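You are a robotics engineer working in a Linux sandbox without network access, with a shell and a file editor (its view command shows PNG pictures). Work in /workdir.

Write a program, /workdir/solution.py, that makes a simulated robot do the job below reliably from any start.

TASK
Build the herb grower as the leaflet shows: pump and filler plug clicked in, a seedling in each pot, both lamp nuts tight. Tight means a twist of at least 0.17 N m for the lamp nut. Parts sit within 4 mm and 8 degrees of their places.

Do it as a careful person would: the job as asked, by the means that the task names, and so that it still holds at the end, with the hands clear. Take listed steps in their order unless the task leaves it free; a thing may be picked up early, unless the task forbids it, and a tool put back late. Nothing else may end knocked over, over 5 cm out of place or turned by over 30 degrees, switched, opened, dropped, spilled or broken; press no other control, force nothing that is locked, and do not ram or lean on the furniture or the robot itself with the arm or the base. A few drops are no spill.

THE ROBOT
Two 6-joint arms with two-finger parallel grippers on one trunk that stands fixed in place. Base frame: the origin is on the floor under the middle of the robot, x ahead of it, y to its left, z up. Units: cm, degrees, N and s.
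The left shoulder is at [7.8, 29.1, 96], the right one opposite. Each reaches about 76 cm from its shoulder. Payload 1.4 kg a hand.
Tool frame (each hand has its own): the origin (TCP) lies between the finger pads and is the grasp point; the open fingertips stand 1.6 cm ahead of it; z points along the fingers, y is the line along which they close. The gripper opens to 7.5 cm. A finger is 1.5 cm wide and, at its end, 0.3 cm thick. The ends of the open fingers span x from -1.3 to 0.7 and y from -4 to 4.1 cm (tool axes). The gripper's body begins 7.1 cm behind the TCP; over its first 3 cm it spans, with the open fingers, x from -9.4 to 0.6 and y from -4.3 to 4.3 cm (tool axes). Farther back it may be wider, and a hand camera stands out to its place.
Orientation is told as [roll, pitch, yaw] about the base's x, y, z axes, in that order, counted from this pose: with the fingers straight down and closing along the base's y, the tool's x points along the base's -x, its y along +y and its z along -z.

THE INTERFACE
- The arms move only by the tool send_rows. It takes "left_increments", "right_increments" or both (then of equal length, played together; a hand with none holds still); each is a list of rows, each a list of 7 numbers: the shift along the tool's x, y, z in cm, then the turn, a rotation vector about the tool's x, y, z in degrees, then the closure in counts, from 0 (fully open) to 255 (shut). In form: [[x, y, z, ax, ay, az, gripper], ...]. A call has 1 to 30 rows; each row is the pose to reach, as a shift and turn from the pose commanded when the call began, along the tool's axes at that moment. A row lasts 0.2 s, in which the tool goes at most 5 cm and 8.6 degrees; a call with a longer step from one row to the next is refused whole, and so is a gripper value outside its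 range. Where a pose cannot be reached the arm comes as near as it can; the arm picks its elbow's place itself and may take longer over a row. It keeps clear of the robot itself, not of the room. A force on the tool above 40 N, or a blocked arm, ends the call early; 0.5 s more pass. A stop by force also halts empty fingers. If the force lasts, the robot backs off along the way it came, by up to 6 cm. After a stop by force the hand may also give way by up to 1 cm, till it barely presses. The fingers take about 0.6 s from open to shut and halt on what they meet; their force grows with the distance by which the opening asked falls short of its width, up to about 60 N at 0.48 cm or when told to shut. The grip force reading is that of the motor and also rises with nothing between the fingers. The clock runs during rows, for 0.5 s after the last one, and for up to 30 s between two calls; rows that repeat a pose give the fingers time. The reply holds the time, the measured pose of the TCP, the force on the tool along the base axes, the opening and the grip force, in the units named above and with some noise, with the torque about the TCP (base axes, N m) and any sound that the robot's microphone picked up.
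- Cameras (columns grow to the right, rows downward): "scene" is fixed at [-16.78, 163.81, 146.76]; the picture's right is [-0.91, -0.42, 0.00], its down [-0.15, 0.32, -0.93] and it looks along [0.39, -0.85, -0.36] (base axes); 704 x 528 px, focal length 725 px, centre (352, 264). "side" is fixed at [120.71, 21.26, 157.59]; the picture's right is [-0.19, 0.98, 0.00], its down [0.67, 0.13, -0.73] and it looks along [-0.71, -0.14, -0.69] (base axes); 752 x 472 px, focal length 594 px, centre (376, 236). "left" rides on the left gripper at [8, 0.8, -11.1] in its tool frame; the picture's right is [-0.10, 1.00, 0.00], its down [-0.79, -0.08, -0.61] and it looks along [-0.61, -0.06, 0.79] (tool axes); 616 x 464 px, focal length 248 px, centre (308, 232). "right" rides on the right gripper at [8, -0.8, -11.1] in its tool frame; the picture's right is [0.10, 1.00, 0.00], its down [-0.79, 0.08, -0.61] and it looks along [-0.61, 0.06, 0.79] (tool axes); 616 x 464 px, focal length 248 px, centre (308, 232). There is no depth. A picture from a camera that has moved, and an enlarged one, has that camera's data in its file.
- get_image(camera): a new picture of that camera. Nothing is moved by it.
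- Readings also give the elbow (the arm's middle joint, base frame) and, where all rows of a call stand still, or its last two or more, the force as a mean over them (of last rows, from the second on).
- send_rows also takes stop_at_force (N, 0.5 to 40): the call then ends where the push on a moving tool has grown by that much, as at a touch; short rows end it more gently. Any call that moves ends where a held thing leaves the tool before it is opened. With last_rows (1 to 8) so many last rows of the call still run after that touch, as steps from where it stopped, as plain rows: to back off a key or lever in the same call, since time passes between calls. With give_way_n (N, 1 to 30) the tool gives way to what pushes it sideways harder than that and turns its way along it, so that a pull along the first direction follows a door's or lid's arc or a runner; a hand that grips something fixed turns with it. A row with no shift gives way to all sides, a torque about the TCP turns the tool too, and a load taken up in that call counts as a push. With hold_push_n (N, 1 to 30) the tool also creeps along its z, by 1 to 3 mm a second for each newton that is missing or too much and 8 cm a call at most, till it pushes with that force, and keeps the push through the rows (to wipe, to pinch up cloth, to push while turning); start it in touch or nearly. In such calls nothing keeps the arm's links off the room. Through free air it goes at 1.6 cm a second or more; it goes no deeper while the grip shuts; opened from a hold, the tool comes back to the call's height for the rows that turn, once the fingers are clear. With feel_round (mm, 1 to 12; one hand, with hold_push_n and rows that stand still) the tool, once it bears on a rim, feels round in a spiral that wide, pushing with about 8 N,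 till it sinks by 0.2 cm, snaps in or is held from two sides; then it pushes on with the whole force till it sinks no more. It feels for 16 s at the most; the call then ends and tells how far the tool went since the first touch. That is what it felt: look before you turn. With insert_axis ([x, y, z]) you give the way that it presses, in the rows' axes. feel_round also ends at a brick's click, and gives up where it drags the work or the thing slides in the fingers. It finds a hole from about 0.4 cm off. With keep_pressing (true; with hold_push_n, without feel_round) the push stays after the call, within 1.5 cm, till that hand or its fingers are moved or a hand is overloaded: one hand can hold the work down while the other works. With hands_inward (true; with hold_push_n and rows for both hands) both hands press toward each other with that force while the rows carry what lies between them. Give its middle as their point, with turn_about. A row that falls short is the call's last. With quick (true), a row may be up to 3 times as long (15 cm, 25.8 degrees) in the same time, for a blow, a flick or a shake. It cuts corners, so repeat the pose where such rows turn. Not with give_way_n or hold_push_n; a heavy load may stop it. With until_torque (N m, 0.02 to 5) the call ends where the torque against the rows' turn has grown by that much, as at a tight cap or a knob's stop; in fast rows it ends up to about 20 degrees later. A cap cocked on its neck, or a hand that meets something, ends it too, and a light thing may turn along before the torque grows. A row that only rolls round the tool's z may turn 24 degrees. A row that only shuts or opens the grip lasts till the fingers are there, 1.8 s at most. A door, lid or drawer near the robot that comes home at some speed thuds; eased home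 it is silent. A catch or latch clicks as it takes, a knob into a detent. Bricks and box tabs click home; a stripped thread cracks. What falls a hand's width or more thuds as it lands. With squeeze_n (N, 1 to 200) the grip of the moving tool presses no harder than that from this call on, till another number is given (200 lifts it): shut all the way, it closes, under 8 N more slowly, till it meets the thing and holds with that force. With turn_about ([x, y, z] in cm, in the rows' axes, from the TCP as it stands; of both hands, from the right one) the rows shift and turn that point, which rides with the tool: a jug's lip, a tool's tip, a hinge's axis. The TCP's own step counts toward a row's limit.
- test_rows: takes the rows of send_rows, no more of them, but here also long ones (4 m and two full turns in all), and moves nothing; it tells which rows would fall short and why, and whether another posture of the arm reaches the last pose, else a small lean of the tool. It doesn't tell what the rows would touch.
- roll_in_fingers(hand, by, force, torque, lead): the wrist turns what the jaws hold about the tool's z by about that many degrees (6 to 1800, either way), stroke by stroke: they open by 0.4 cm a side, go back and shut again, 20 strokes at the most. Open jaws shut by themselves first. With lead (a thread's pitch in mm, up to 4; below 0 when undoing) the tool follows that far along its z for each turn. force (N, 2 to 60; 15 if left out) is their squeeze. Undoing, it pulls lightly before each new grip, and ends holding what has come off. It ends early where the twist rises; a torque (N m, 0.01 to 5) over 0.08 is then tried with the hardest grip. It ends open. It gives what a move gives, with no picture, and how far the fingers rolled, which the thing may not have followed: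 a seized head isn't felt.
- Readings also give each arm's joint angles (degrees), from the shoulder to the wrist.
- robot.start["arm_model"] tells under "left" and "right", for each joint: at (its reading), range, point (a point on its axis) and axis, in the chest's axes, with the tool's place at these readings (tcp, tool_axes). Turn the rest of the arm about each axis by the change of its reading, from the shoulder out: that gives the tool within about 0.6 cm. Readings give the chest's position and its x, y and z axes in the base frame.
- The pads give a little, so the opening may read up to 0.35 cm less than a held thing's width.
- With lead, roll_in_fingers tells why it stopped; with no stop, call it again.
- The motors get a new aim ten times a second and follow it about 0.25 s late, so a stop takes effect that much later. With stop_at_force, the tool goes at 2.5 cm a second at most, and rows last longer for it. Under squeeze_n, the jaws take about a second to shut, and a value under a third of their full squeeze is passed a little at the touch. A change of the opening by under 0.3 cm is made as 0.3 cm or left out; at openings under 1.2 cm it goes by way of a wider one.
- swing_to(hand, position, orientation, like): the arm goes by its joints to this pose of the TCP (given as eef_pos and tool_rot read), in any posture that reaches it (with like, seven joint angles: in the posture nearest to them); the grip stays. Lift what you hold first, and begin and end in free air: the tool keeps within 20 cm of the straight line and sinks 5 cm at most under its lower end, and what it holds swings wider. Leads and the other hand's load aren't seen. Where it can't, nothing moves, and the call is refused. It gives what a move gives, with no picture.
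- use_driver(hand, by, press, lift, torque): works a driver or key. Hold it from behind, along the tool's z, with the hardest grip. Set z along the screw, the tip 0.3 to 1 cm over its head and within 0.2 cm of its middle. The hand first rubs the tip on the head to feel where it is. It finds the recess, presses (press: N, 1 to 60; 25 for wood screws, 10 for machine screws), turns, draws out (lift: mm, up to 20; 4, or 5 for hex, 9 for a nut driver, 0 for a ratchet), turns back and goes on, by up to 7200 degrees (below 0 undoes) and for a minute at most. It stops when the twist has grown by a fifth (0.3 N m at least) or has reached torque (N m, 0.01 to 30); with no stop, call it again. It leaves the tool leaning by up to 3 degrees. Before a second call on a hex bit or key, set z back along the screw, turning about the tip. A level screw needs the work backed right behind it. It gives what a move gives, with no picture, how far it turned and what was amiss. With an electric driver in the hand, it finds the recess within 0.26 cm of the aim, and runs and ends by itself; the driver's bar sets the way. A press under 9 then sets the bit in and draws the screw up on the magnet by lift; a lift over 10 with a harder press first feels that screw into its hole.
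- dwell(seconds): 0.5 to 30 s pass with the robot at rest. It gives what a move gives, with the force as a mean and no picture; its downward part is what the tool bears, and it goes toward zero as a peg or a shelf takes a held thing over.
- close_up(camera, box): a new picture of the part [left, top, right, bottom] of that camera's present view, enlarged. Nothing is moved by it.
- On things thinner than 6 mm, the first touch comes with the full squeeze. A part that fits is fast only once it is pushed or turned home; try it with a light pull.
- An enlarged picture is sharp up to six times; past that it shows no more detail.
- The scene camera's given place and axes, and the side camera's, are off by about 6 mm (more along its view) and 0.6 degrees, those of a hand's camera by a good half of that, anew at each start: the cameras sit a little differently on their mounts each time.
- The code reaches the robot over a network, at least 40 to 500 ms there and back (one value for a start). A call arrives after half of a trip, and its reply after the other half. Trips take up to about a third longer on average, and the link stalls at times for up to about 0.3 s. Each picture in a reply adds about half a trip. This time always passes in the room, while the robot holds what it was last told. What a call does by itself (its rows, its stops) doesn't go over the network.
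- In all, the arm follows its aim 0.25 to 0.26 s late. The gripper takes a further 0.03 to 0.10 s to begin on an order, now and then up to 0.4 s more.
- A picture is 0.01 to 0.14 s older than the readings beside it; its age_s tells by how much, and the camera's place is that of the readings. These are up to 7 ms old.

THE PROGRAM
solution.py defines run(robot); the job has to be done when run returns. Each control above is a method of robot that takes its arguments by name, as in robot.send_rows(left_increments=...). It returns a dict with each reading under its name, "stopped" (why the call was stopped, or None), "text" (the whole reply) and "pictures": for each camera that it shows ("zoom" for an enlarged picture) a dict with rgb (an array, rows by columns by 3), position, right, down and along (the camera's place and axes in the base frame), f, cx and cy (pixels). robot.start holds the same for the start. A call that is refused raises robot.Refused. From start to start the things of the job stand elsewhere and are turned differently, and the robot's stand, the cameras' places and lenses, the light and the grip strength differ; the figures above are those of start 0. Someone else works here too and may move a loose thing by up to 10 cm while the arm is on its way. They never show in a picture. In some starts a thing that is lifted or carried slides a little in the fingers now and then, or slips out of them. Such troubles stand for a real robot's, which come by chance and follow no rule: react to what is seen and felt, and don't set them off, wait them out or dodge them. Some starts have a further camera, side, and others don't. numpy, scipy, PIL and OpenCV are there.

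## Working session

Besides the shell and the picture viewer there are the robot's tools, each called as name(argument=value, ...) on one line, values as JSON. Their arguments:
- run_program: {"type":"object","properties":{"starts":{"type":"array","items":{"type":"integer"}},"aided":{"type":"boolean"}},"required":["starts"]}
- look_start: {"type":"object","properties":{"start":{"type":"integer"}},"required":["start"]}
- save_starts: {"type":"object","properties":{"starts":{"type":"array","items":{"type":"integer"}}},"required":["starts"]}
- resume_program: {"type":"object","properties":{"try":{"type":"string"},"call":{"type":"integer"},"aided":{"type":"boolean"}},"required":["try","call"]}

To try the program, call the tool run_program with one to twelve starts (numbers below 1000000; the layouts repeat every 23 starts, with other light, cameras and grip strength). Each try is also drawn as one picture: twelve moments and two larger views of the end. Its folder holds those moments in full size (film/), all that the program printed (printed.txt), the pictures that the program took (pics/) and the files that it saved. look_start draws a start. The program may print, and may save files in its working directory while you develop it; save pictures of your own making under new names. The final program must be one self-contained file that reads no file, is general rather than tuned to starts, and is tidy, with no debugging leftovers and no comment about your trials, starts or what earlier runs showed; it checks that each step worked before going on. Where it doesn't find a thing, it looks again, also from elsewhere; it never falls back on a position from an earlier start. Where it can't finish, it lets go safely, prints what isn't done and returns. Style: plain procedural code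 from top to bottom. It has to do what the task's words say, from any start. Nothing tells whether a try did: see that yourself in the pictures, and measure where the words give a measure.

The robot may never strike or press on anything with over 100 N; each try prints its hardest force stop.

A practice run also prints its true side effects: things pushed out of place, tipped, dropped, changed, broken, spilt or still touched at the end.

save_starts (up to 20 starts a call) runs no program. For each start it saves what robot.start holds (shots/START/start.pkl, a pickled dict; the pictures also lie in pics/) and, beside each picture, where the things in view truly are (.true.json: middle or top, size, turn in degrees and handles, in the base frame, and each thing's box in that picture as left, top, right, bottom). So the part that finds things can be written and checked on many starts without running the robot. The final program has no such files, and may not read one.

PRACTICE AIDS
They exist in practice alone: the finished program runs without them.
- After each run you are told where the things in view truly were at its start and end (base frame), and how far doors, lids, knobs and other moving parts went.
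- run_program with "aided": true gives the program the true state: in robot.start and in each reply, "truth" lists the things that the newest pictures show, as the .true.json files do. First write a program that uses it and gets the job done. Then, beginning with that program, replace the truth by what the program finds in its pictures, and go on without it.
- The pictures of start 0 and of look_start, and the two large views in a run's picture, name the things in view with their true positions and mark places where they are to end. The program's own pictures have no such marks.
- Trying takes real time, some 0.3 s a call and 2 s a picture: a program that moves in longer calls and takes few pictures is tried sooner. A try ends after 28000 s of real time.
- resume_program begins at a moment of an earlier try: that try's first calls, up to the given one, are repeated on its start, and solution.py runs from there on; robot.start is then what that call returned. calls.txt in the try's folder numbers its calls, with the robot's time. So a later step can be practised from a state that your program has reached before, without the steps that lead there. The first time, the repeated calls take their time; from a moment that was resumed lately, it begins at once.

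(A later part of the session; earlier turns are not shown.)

```bash
cd /workdir && for r in 042 043 044 045; do echo == $r; cut -c1-700 runs/${r}_start0/printed.txt | head -12; done; grep -E "fingers|down|holding" runs/038_start8/log.txt | sed -n 30,75p
```

```text
== 042
153 14 3.36>3.00/0.6(1.3s) 3.48>3.00/0.9(0.8s) 3.51>3.00/0.0(1.0s) 3.51>3.00/0.0(1.0s) 3.51>3.03/0.5(0.8s)
153 30 3.93>3.03/0.4(5.6s) 3.93>3.03/0.6(5.5s) 3.93>3.03/0.2(0.8s) 3.93>3.03/0.3(5.6s) 4.02>3.03/0.2(0.8s)
153 50 4.44>3.03/0.0(5.6s) 4.53>3.03/0.0(0.9s) 4.53>3.03/0.1(1.0s) 4.53>3.03/0.1(0.9s) 4.62>3.03/0.0(1.0s)
155 14 3.33>2.97/1.8(1.3s) 3.36>2.97/1.2(5.6s) 3.48>2.82/7.2(1.2s) 3.42>2.94/1.9(0.9s) 3.45>2.97/0.8(0.8s)
155 30 3.87>2.94/0.0(1.7s) 3.84>2.94/0.1(1.0s) 3.84>2.94/0.1(1.0s) 3.93>2.94/0.1(1.0s) 3.93>2.94/0.1(0.9s)
155 50 4.44>2.94/0.0(0.8s) 4.44>2.94/0.0(1.0s) 4.44>2.94/0.0(1.0s) 4.53>2.94/0.1(1.0s) 4.53>2.94/0.1(0.9s)
156 14 3.33>2.94/0.0(0.8s) 3.33>2.94/0.1(1.0s) 3.33>2.94/0.0(1.0s) 3.45>2.94/0.1(0.8s) 3.45>2.94/0.1(0.9s)
156 30 3.84>2.94/0.0(1.0s) 3.84>2.94/0.0(0.9s) 3.84>2.94/0.1(1.0s) 3.84>2.94/0.1(0.9s) 3.93>2.94/0.2(1.0s)
156 50 4.35>2.94/0.1(1.0s) 4.44>2.94/0.1(1.0s) 4.44>2.94/0.0(1.0s) 4.44>2.94/0.1(1.0s) 4.53>2.94/0.1(1.0s)
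157 14 3.24>2.85/0.0(1.2s) 3.33>2.85/0.0(0.8s) 3.33>2.85/0.1(1.0s) 3.33>2.85/0.0(0.9s) 3.45>2.85/0.1(1.2s)
157 30 3.75>2.85/0.1(0.9s) 3.84>2.85/0.1(0.8s) 3.84>2.85/0.1(1.0s) 3.84>2.85/0.0(0.8s) 3.84>2.85/0.1(1.0s)
157 50 4.35>2.85/0.2(1.0s) 4.35>2.85/0.1(1.0s) 4.44>2.85/0.1(0.9s) 4.44>2.85/0.0(1.0s) 4.44>2.85/0.0(1.0s)
== 043
158 10 2 3.18>2.85/5.2(1.0s)!>5.3 2.97>2.88/4.8(0.9s)!>4.4 3.18>2.85/4.6(1.0s)!>5.2 3.06>2.88/0.1(1.3s)>0.0 3.09>2.79/0.0(1.3s)>0.1 3.18>2.79/0.1(0.8s)>0.1 3.00>2.61/0.1(0.8s)>0.1 3.21>2.82/0.1(1.3s)>0.1 3.12>2.82/0.0(1.2s)>0.0 3.12>2.73/0.0(1.3s)>0.3
159 10 2 3.03>2.79/0.1(1.3s)>0.1 2.91>2.82/0.0(1.3s)>0.0 2.91>2.91/0.1(1.2s)>0.0 3.12>2.82/0.0(0.8s)>0.0 3.03>2.61/0.0(0.8s)>0.1 3.03>2.73/0.0(0.8s)>0.0 3.12>2.82/0.0(0.8s)>0.0 3.12>2.82/0.0(1.3s)>0.0 3.03>2.61/0.0(1.2s)>2.4 3.09>2.79/0.1(1.3s)>0.0
159 10 1 2.91>2.79/0.1(1.3s)>0.0 2.91>2.82/0.0(1.3s)>0.2 2.91>2.82/0.0(1.3s)>0.1 3.00>2.64/0.0(1.3s)>0.2 3.06>2.67/0.0(0.8s)>0.1 3.18>2.76/0.1(0.8s)>0.1 2.97>2.88/0.1(1.3s)>0.1 3.18>2.88/0.1(1.3s)>0.1 3.18>2.76/0.0(0.8s)>0.1 3.06>2.67/0.0(1.3s)>0.1
158 9 2 3.18>2.76/0.1(1.3s)>0.0 2.97>2.88/0.1(1.3s)>0.1 3.18>2.88/0.1(1.3s)>0.0 3.06>2.67/0.1(0.8s)>0.1 3.09>2.67/0.2(0.8s)>0.1 2.97>2.88/0.1(1.3s)>0.0 2.97>2.88/0.1(1.3s)>0.1 3.18>2.88/0.0(1.3s)>0.1 3.09>2.79/0.1(1.3s)>0.0 3.09>2.79/0.0(0.8s)>0.0
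158 11 2 3.00>2.61/0.0(0.8s)>0.0 3.21>2.91/0.1(1.3s)>0.1 3.21>2.79/0.2(1.3s)>0.1 3.09>2.70/0.1(1.3s)>0.0 3.00>2.91/0.1(1.3s)>0.1 3.21>2.79/0.0(0.8s)>0.1 3.21>2.79/0.2(1.3s)>0.0 3.21>2.91/0.1(1.3s)>0.1 3.12>2.82/0.0(1.3s)>0.0 3.12>2.73/0.2(1.3s)>0.1
161 10 2 2.91>2.82/0.0(1.3s)>0.1 3.12>2.73/0.1(0.8s)>0.1 2.91>2.61/0.0(1.3s)>0.0 3.12>2.73/0.1(1.2s)>0.0 3.03>2.64/0.2(1.3s)>0.1 3.03>2.64/0.1(0.8s)>0.1 2.94>2.55/0.0(0.8s)>0.0 2.94>2.55/0.0(0.8s)>0.0 2.85>2.76/0.1(1.3s)>0.1 3.09>2.67/0.0(1.3s)>0.0
159 10 3 2.97>2.67/0.0(1.2s)>0.1 3.00>2.70/0.1(0.8s)>0.1 3.18>2.88/0.1(0.8s)>0.1 3.09>2.79/0.1(0.8s)>0.1 3.09>2.79/0.0(0.8s)>0.1 3.18>2.79/0.1(1.3s)>0.1 3.18>2.88/0.1(1.3s)>0.2 3.21>2.79/0.1(1.3s)>0.0 3.09>2.79/0.1(1.3s)>0.0 3.09>2.79/0.1(1.3s)>0.0
== 044
146 255 1 3.18>2.85/4.9(1.0) 3.15>2.85/5.2(0.9) 3.24>2.97/1.2(1.0) 3.18>2.85/5.2(1.0) 3.15>2.85/5.2(1.2) 3.24>2.91/3.3(0.9) 3.21>2.88/4.3(1.2) 3.18>2.85/4.3(1.4) 3.15>2.91/3.3(0.9) 3.21>2.88/3.9(1.0) 3.18>2.85/5.3(1.0) 3.15>2.85/5.6(0.9) 3.15>2.91/3.4(1.0) 3.21>2.94/1.9(0.8) 3.24>2.97/1.8(0.9) 3.15>2.85/5.6(1.0) 3.15>2.85/5.3(1.0) 3.24>2.91/2.9(0.9) 3.21>2.88/4.4(1.0) 3.18>2.91/3.1(0.8) 3.21>2.88/4.1(1.0) 3.18>2.88/4.5(1.0) 3.18>2.91/2.7(1.0) 3.21>2.94/2.2(0.9) 3.24>2.91/3.3(0.9) 3.21>2.88/4.4(1.0) 3.18>2.91/3.4(0.9) 3.21>2.88/4.2(0.9) 3.18>2.88/4.9(1.0) 3.18>2.85/5.2(1.0)
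== 045
146 158 1 3.18>2.85/4.9(1.3) 3.15>2.85/5.2(1.2) 3.24>2.91/3.2(1.0) 3.21>2.88/4.3(0.8) 3.18>2.91/2.2(1.2) 3.21>2.88/4.0(0.8) 3.18>2.88/4.9(1.3)! 3.18>2.85/5.6(1.3)! 3.15>2.91/2.9(1.2) 3.21>2.88/4.0(1.3) 3.18>2.85/5.3(1.1)! 3.15>2.85/5.9(1.0)! 3.24>2.91/3.1(1.0) 3.21>2.88/4.4(0.8) 3.18>2.85/5.5(1.0)! 3.15>2.85/5.4(1.0)! 3.24>2.91/3.7(1.0) 3.21>2.94/2.0(1.3) 3.24>2.91/3.0(1.3) 3.21>2.88/4.7(0.8) 3.18>2.91/2.6(1.2) 3.21>2.94/2.4(0.8) 3.24>2.97/1.8(0.8) 3.18>2.85/5.1(1.0)! 3.15>2.85/5.6(0.8) 3.24>2.97/0.7(1.3) 3.18>2.85/5.0(1.0)! 3.15>2.85/5.1(0.9)! 3.24>2.91/3.3(0.8) 3.21>2.88/4.5(1.3)
[230 439s]    fingers 4.5 12.6 [-0.19  0.01  0.75]
[231 441s] kept holding pot
[237 452s] down [ 0.03  0.06 -0.13 -0.09  0.19 -0.01] [-1.3  0.4  1. ]
[238 454s]    fingers 5.4 0.0 [-1.94  0.42  0.26]
[247 474s]    fingers 4.54 12.8 [-0.2  -0.32  0.3 ]
[248 475s]    fingers 4.54 12.2 [-0.14 -0.31  0.54]
[249 476s] kept holding pot
[255 491s] down [ 0.06 -0.1  -0.24 -0.07  0.09 -0.05] [-0.1 -0.1  1.4]
[256 492s]    fingers 5.33 0.0 [-0.38  0.14  0.38]
[266 510s]    fingers 2.9 3.5 [-1.77  1.16  0.5 ]
[267 511s]    fingers 2.9 3.9 [-0.14 -0.61  0.25]
[268 513s] kept holding seedling
[273 523s] down [-0.02  0.   -0.35  0.03  0.37  0.07] [-0.8  0.2 -0.2]
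[275 525s]    fingers 3.69 0.1 [-2.02  0.01  0.22]
[285 544s]    fingers 2.81 6.6 [-0.56  1.1   0.31]
[286 546s] kept holding seedling
[291 557s] down [-0.02  0.   -0.21 -0.12  0.05 -0.15] [0.2 0.2 0.6]
[292 558s]    fingers 3.71 0.1 [0.6  0.32 0.24]
[303 580s]    fingers 2.86 4.2 [-0.79 -0.14  0.5 ]
[304 582s] kept holding seedling
[311 595s] down [-0.11 -0.06 -0.82 -0.3   0.35  0.01] [0.3 0.7 0.5]
[313 596s]    fingers 3.76 0.1 [-0.07 -0.23 -0.28]
[324 615s]    fingers 2.74 4.3 [ 0.6 -0.2  0. ]
[325 617s] kept holding seedling
[331 627s] down [ 0.06 -0.02 -0.15 -0.16  0.3  -0.1 ] [-6.1 -3.6 -0.3]
[332 628s]    fingers 3.73 0.0 [-2.65 -2.05 -0.26]
[342 658s]    fingers 1.31 60.0 [-0.51 -0.22  0.57]
[343 658s]    fingers 1.31 60.2 [-0.51 -0.18  0.16]
[349 671s]    fingers 2.81 0.1 [-2.46 -2.61  0.47]
[359 690s]    fingers 1.3 59.9 [0.67 0.14 0.77]
[360 691s]    fingers 1.3 59.7 [ 0.05 -0.14  1.07]
[361 693s] kept holding post
[397 760s]    fingers 2.11 0.0 [-0.53 -0.15  0.39]
[407 799s]    fingers 1.31 53.1 [0.68 0.26 0.7 ]
[408 800s]    fingers 1.31 53.2 [0.14 0.11 1.07]
[414 809s]    fingers 2.81 0.1 [-0.48  0.06  0.35]
[422 819s]    fingers 1.31 53.5 [-2.56  0.14  0.25]
[423 820s]    fingers 1.31 53.6 [-1.37  0.43  0.29]
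[424 822s] kept holding post
[436 843s]    fingers 2.11 0.1 [0.37 0.02 0.39]
[465 898s]    fingers 3.73 56.9 [ 1.45 -0.1   0.59]
[466 899s]    fingers 3.73 56.6 [ 0.41 -0.41  0.7 ]
[467 901s] kept holding bar
[483 927s] down [-0.21 -0.33  0.18 -0.61  1.04 -0.23] [-4.7 -2.5 -0.1]
[485 929s]    fingers 4.63 0.0 [-1.66 -1.04 -0.19]
[497 954s]    fingers 2.34 59.8 [-0.03  0.84  1.23]
```

```bash
cd /workdir && ls runs/047_start2 runs/046_start0 runs/041_start0; head -c 1500 runs/047_start2/calls.txt; for r in 039 040 041; do echo == $r; cut -c1-300 runs/${r}_start0/printed.txt | head -12; done; for s in 0 1 2 3 5 7 8 9 10 11 12; do echo -n "$s: "; grep -B3 "holding seedling" runs/038_start$s/log.txt | grep fingers | awk '{printf "%s/%s ", $4,$5}'; echo; done
```

```text
runs/041_start0:
calls.txt
film
film.png
printed.txt
solution.py

runs/046_start0:
calls.txt
film
film.png
printed.txt
solution.py

runs/047_start2:
calls.txt
film
film.png
printed.txt
solution.py
1 3.7 s send_rows
2 4.0 s get_image
3 4.3 s get_image
4 6.7 s send_rows
5 7.0 s get_image
6 7.3 s get_image
7 9.9 s send_rows
8 10.2 s get_image
9 10.7 s get_image
10 13.8 s send_rows
11 14.1 s get_image
12 14.4 s get_image
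13 16.9 s send_rows
14 17.2 s get_image
15 17.6 s get_image
16 20.5 s send_rows
17 20.8 s get_image
18 21.2 s get_image
19 23.7 s send_rows
20 23.9 s get_image
21 24.3 s get_image
22 27.2 s send_rows
23 27.4 s get_image
24 27.9 s get_image
25 30.9 s send_rows
26 31.2 s get_image
27 31.6 s get_image
28 34.3 s send_rows
29 34.6 s get_image
30 34.9 s get_image
31 37.7 s send_rows
32 38.0 s get_image
33 38.4 s get_image
34 40.7 s send_rows
35 41.0 s get_image
36 41.3 s get_image
37 44.4 s send_rows
38 44.7 s get_image
39 45.0 s get_image
40 48.3 s send_rows
41 48.6 s get_image
42 49.0 s get_image
43 52.9 s send_rows
44 53.1 s get_image
45 53.5 s get_image
46 84.3 s send_rows
47 87.7 s send_rows
48 87.9 s get_image
49 90.1 s send_rows
50 90.3 s get_image
51 92.9 s send_rows
52 93.2 s get_image
53 95.6 s send_rows
54 95.9 s get_image
55 98.1 s send_rows
56 98.4 s get_image
57 100.6 s send_rows
58 100.9 s get_image
59 103.1 s send_rows
60 103.4 s get_image
61 105.6 s send_rows
62 105.9 s get_image
63 112.4 s send_rows
64 118.6 s send_rows
65 118.8 s get_image
66 121.0 s send_rows
67 121.3 s get_image
68 123.6 s send_rows
69 123.8 s get_image
70 126.0 s send_rows
71 126.3 s get_image
72 128.6 s send_rows
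73 128.8 s get_image
74 131.0 s send_rows
75 131.2 s get_ima== 039
163 5 2.70/1.7(2.3s)!>2.70/2.7
255 2 2.61/5.9(2.0s)>2.61/5.9 2.61/6.2(2.0s)>2.61/6.2 2.64/6.4(2.3s)>2.61/5.7 2.61/5.4(2.0s)>2.61/5.3 2.67/3.6(1.8s)>2.67/2.9 2.73/2.2(2.0s)>2.73/1.8
255 3 2.67/3.7(2.2s)>2.67/3.9 2.67/5.0(2.0s)>2.67/4.6 2.64/5.3(2.0s)>2.64/5.4 2.64/5.9(2.0s)>2.64/6.3 2.64/5.6(2.0s)>2.64/5.9 2.70/3.4(1.9s)>2.70/2.8
255 5 2.64/7.3(2.0s)>2.64/7.3 2.70/3.8(1.8s)>2.70/4.1 2.64/7.4(2.0s)>2.64/7.1 2.64/6.5(1.9s)>2.64/6.3 2.64/6.0(2.0s)>2.64/6.5 2.70/3.1(1.8s)>2.70/3.1
== 040
150 200 3.48>3.06/0.1(1.0s) 3.48>3.06/0.0(1.0s) 3.48>3.06/0.0(1.0s) 3.48>3.06/0.1(1.0s)
153 200 3.36>3.00/0.7(0.9s) 3.39>3.00/0.4(1.0s) 3.39>3.00/0.8(0.9s) 3.42>3.00/0.4(1.0s)
155 200 3.30>2.94/2.1(1.0s) 3.33>2.97/1.4(5.8s) 3.36>2.94/0.0(1.7s) 3.33>2.94/0.2(1.0s)
156 200 3.33>2.94/0.1(1.4s) 3.33>2.94/0.0(1.2s) 3.33>2.94/0.1(1.2s) 3.33>2.94/0.1(1.1s)
157 200 3.33>2.85/0.0(1.1s) 3.33>2.85/0.1(1.2s) 3.33>2.85/0.1(1.1s) 3.33>2.85/0.1(1.2s)
158 200 3.24>2.85/0.1(0.9s) 3.24>2.85/0.2(1.0s) 3.24>2.85/0.0(1.0s) 3.24>2.85/0.0(1.0s)
159 200 3.24>2.85/0.1(1.0s) 3.24>2.85/0.0(1.1s) 3.24>2.85/0.1(1.2s) 3.24>2.85/0.0(1.4s)
150 2 3.54>3.15/0.0(1.0s) 3.54>3.15/0.1(1.2s) 3.54>2.94/0.1(1.2s) 3.54>3.15/0.0(1.2s)
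153 2 3.45>2.85/0.0(1.1s) 3.45>3.03/0.0(1.2s) 3.45>2.85/0.1(1.2s) 3.45>3.03/0.1(1.0s)
155 2 3.33>2.94/0.1(1.0s) 3.33>2.94/0.1(1.1s) 3.33>2.94/0.1(1.0s) 3.33>2.94/0.0(1.1s)
156 2 3.33>2.94/0.0(1.0s) 3.33>2.76/0.1(1.2s) 3.36>2.97/0.0(1.1s) 3.36>2.97/0.1(1.0s)
157 2 3.27>2.97/0.1(0.9s) 3.27>2.85/0.0(0.9s) 3.27>2.85/0.0(1.0s) 3.27>2.85/0.0(1.0s)
== 041
104 1 2.91/2.7(1.8) 2.94/1.8(1.8) 2.91/3.1(1.8) 2.88/4.2(1.8) 3.00/1.0(1.6) 2.79/10.9(1.6) 3.00/0.4(1.5) 2.94/2.6(1.6)
125 1 2.91/3.4(1.4) 2.88/4.3(1.4) 2.85/4.6(1.4) 2.91/2.6(1.4) 2.73/17.8(1.4) 2.79/5.1(1.3) 2.76/5.5(1.4) 2.88/1.0(1.2)
70 1 2.76/5.0(2.7) 2.70/19.0(2.4) 2.73/4.8(2.5) 2.61/16.3(2.6) 2.67/3.9(2.5) 2.58/6.1(3.2) 2.49/17.9(2.6) 2.61/1.6(2.6)
104 2 2.55/3.2(2.0) 2.58/2.5(1.9) 2.55/3.1(2.0) 2.52/5.0(2.0) 2.58/2.8(1.8) 2.55/3.8(2.0) 2.49/6.8(2.5) 2.55/3.9(2.0)
125 2 2.58/2.0(1.7) 2.61/0.8(1.6) 2.43/12.8(1.5) 2.58/2.5(1.4) 2.55/3.6(1.6) 2.49/6.4(2.1) 2.49/5.7(1.6) 2.49/6.1(1.5)
70 2 2.49/6.3(2.8) 2.49/6.1(2.7) 2.49/6.0(2.8) 2.43/20.8(2.8) 2.55/3.7(2.6) 2.58/2.0(2.6) 2.55/3.7(2.6) 2.58/1.8(2.6)
104 3 2.49/6.5(2.1) 2.40/20.3(2.0) 2.55/2.9(1.9) 2.58/1.6(2.0) 2.49/6.9(2.0) 2.49/6.1(2.0) 2.55/2.8(2.0) 2.46/7.3(2.0)
125 3 2.49/7.4(2.1) 2.40/20.5(1.7) 2.40/19.6(1.6) 2.49/5.4(1.6) 2.49/5.9(1.6) 2.49/6.3(1.6) 2.49/5.8(1.6) 2.49/6.0(1.6)
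70 3 2.46/6.6(3.3) 2.49/6.2(2.8) 2.49/6.0(2.6) 2.49/5.9(2.8) 2.40/19.9(2.6) 2.46/7.3(3.3) 2.46/7.0(3.0) 2.46/7.0(3.2)
104 5 2.49/5.2(2.2) 2.43/7.9(2.0) 2.52/3.9(2.0) 2.37/18.0(1.8) 2.46/7.5(2.5) 2.52/3.7(1.8) 2.49/4.4(1.9) 2.43/8.2(2.0)
125 5 2.43/9.3(1.7) 2.43/9.1(1.8) 2.43/9.4(1.8) 2.46/6.9(2.1) 2.52/3.6(1.6) 2.49/5.1(1.6) 2.46/6.4(2.1) 2.46/5.9(1.6)
70 5 2.52/3.6(2.6) 2.52/2.6(2.6) 2.52/3.8(2.8) 2.43/9.7(3.5) 2.46/7.0(3.3) 2.43/8.4(2.7) 2.52/4.9(2.6) 2.49/4.7(2.6)
0: 2.82/4.7 2.91/4.9 2.91/5.0 2.88/4.5 2.88/4.9 2.7/2.2 
1: 2.9/4.9 2.9/3.9 2.89/4.6 2.89/4.6 2.89/4.9 2.89/5.3 
2: 2.88/4.1 2.88/4.1 2.88/4.5 2.88/4.1 2.76/3.0 
3: 2.76/3.7 2.89/3.1 2.89/2.8 2.75/3.1 2.78/15.5 
5: 2.74/3.7 2.88/3.4 2.88/3.2 
7: 2.88/2.9 2.88/3.2 2.81/4.6 2.88/4.0 2.88/4.4 2.92/3.5 2.92/3.5 
8: 2.9/3.5 2.9/3.9 2.81/6.6 2.86/4.2 2.74/4.3 
9: 2.89/3.7 2.89/3.2 2.74/2.4 2.87/3.7 2.82/7.1 
10: 2.71/2.5 2.9/3.6 2.9/3.5 2.87/3.9 2.87/3.5 
11: 2.74/2.6 2.88/3.8 2.88/4.0 2.81/6.0 2.81/7.0 2.77/7.0 
12: 2.8/4.4 2.88/3.8 2.88/3.9 2.74/3.4 
```

```bash
cd /workdir && OMP_NUM_THREADS=1 python dev/t26.py seedling 038_start{0,1,2,3,5,7,8,9,10,11,12}; OMP_NUM_THREADS=1 python dev/t26.py pot 038_start{0,1,2,3,5}; cat src/geo.py | sed -n 1,125p
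```

```text
038_start0 3.56>3.27/0.62 3.41>3.21/0.46 3.56>3.42/0.37 3.64>3.47/0.46
038_start1 3.27>3.10/0.13 3.41>3.04/0.00 3.18>2.91/0.06
038_start2 3.62>3.64/0.58 3.51>3.42/0.15 3.36>3.15/0.45
038_start3 3.57>2.97/0.08 3.43>3.10/0.38 3.44>3.02/0.45 3.43>3.14/0.46
038_start5 3.42>3.23/0.38 3.67>3.38/0.56
038_start7 3.50>3.35/0.49 3.63>3.32/0.54 3.42>3.17/-0.03 3.43>3.28/0.46
038_start8 3.32>3.23/0.36 3.59>3.32/0.68 3.54>3.22/0.53 3.41>3.07/0.29
038_start9 3.16>3.06/0.16 3.41>3.28/0.49 3.43>3.40/0.30 3.40>3.35/0.13
038_start10 3.37>3.21/0.43 3.02>2.70/0.05 3.50>3.50/0.74 3.59>3.47/0.67
038_start11 3.86>3.69/0.94 3.40>3.12/0.41 3.50>3.31/0.40 3.55>3.38/-0.13 3.58>3.33/2.37
038_start12 3.42>3.19/0.46 3.32>3.09/0.14 3.56>3.37/0.74
038_start0 3.07>2.94/0.25 3.01>2.82/0.20 2.80>2.64/0.02 2.88>2.71/0.15
038_start1 2.86>2.66/0.01 2.97>2.80/0.16 3.14>3.14/0.48 3.15>3.03/0.44
038_start2 3.04>2.95/0.34 2.93>2.73/0.11 2.78>2.58/0.10 2.73>2.42/0.04
038_start3 2.84>2.64/0.01 3.02>2.89/0.27 3.06>2.78/0.06 2.96>2.73/0.18
038_start5 3.04>2.85/0.09 3.10>2.93/0.26 2.93>2.74/0.07 3.05>2.84/0.18


# ---------------------------------------------------------------- shapes made of convex solids

BLACK, BROWN, GREEN, BLUE, WHITE, METAL, WOOD, OTHER = range(8)


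def solid(points, colour=OTHER, holes=(), outlined=True):
    """The convex hull of points, less its holes: bounding planes, and edges with the normals on both sides."""
    points = np.asarray(points, float)
    hull = ConvexHull(points)
    edges = []
    for i, others in enumerate(hull.neighbors):
        for corner, j in enumerate(others):
            if i < j and hull.equations[i, :3] @ hull.equations[j, :3] < 0.99999:
                a, b = points[np.delete(hull.simplices[i], corner)]
                edges.append([a, b, hull.equations[i, :3], hull.equations[j, :3]])
    planes = np.unique(np.round(hull.equations, 6) + 0.0, axis=0)
    frame = np.array(edges)
    for hole in holes:
        for a, b, _, _ in hole["edges"]:
            depth = planes[:, :3] @ ((a + b) / 2) + planes[:, 3]
            if depth.max() > -1e-3:
                edges.append([a, b, planes[depth.argmax(), :3], np.zeros(3)])
    middle = (points.min(0) + points.max(0)) / 2
    return dict(points=points, normals=planes[:, :3], offsets=planes[:, 3], frame=frame, colour=colour, holes=holes,
                edges=np.array(edges)[:len(edges) * outlined], middle=middle,
                radius=np.linalg.norm(points - middle, axis=1).max())


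def block(half_x, half_y, low, high, x=0.0, y=0.0, bevel=0.0):
    return [(x + i * (half_x - u), y + j * (half_y - bevel + u), z)
            for i in (-1, 1) for j in (-1, 1) for u in {0.0, bevel} for z in (low, high)]


def lathe(*rings, x=0.0):
    """Points on rings, each given as (radius, height), round an upright axis."""
    around = np.arange(20) * math.pi / 10
    return [(x + 1.008 * r * math.cos(a), 1.008 * r * math.sin(a), z) for r, z in rings for a in around]


def along_edges(a, b, spacing):
    """Evenly spread points on the segments from a to b, and the segment that each lies on."""
    ends = np.cumsum(np.linalg.norm(b - a, axis=1) / spacing)
    starts = np.r_[0, ends[:-1]]
    marks = np.arange(0.5, ends[-1])
    which = np.searchsorted(ends, marks)
    share = (marks - starts[which]) / (ends - starts)[which]
    return a[which] + (b - a)[which] * share[:, None], which


def shape(*solids):
    """Solids joined into one, with a skin of points along their edges."""
    points, frame, edges = [np.vstack([s[name] for s in solids]) for name in ("points", "frame", "edges")]
    middle = (points.min(0) + points.max(0)) / 2
    radius = np.linalg.norm(points - middle, axis=1).max()
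    spacing = 0.35 + radius / 20
    skin = np.vstack([points, along_edges(frame[:, 0], frame[:, 1], spacing)[0]])
    skin = skin[np.unique(np.round(1.5 * skin / spacing), axis=0, return_index=True)[1]]
    return dict(solids=solids, points=points, edges=edges, skin=skin, middle=middle, radius=radius)


def middle_of(body):
    return apply(body["T"], body["shape"]["middle"])


def ray_span(part, origin, rays, grow=0.0):
    """Where rays enter and leave a convex solid."""
    slope = rays @ part["normals"].T
    slope[slope == 0] = 1e-9
    t = (grow - part["normals"] @ origin - part["offsets"]) / slope
    return np.where(slope < 0, t, -np.inf).max(1), np.where(slope > 0, t, np.inf).min(1)


def rays_near(part, origin, rays):
    to = part["middle"] - origin
    room = to @ to - part["radius"] ** 2
    return np.arange(len(rays)) if room < 0 else np.flatnonzero(rays @ to > math.sqrt(room))


def cast(origin, rays, bodies):
    """For unit rays from one point: the distance to the first body met, that body's index and its colour there."""
    depth, who, colour = np.full(len(rays), 1e4), np.full(len(rays), -1), np.full(len(rays), OTHER)
    for index, body in enumerate(bodies):
        R = body["T"][:3, :3]
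        eye, local = (origin - body["T"][:3, 3]) @ R, rays @ R
        near = rays_near(body["shape"], eye, local)
        for part in body["shape"]["solids"] if len(near) else ():
            k = near[rays_near(part, eye, local[near])]
            if not len(k):
                continue
            enter, leave = ray_span(part, eye, local[k])
            for hole in part["holes"]:
                first, last = ray_span(hole, eye, local[k], 0.002)
                enter = np.where((first <= enter) & (enter < last), last, enter)
            hit = (enter < leave) & (enter > 0) & (enter < depth[k])
            depth[k[hit]], who[k[hit]], colour[k[hit]] = enter[hit], index, part["colour"]
    return depth, who, colour


def clearances(points, bodies, most=3.0):
    """Each point's distance to the nearest body, negative inside one, told up to `most`."""
    room = np.full(len(points), float(most))
    middle = (points.min(0) + points.max(0)) / 2
    spread = np.linalg.norm(points.max(0) - middle)
    for body in bodies:
        if math.dist(middle_of(body), middle) > spread + body["shape"]["radius"] + most:
            continue
        local = (points - body["T"][:3, 3]) @ body["T"][:3, :3]
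        for part in body["shape"]["solids"]:
            k = np.flatnonzero(((local - part["middle"]) ** 2).sum(1) < (part["radius"] + most) ** 2)
            if len(k):
                outside = (local[k] @ part["normals"].T + part["offsets"]).max(1)
                for hole in part["holes"]:
                    outside = np.maximum(outside, -(local[k] @ hole["walls"][:, :3].T + hole["walls"][:, 3]).max(1))
                room[k] = np.minimum(room[k], outside)
    return room


def hollow(points, floor=False):
    """An upright hole, open at the top and, unless it has a floor, at the bottom."""
    hole = solid(points)
    planes = np.c_[hole["normals"], hole["offsets"]]
    hole["walls"] = planes[(planes[:, 2] < 0.9) & ((planes[:, 2] > -0.9) | floor)]
    return hole
```

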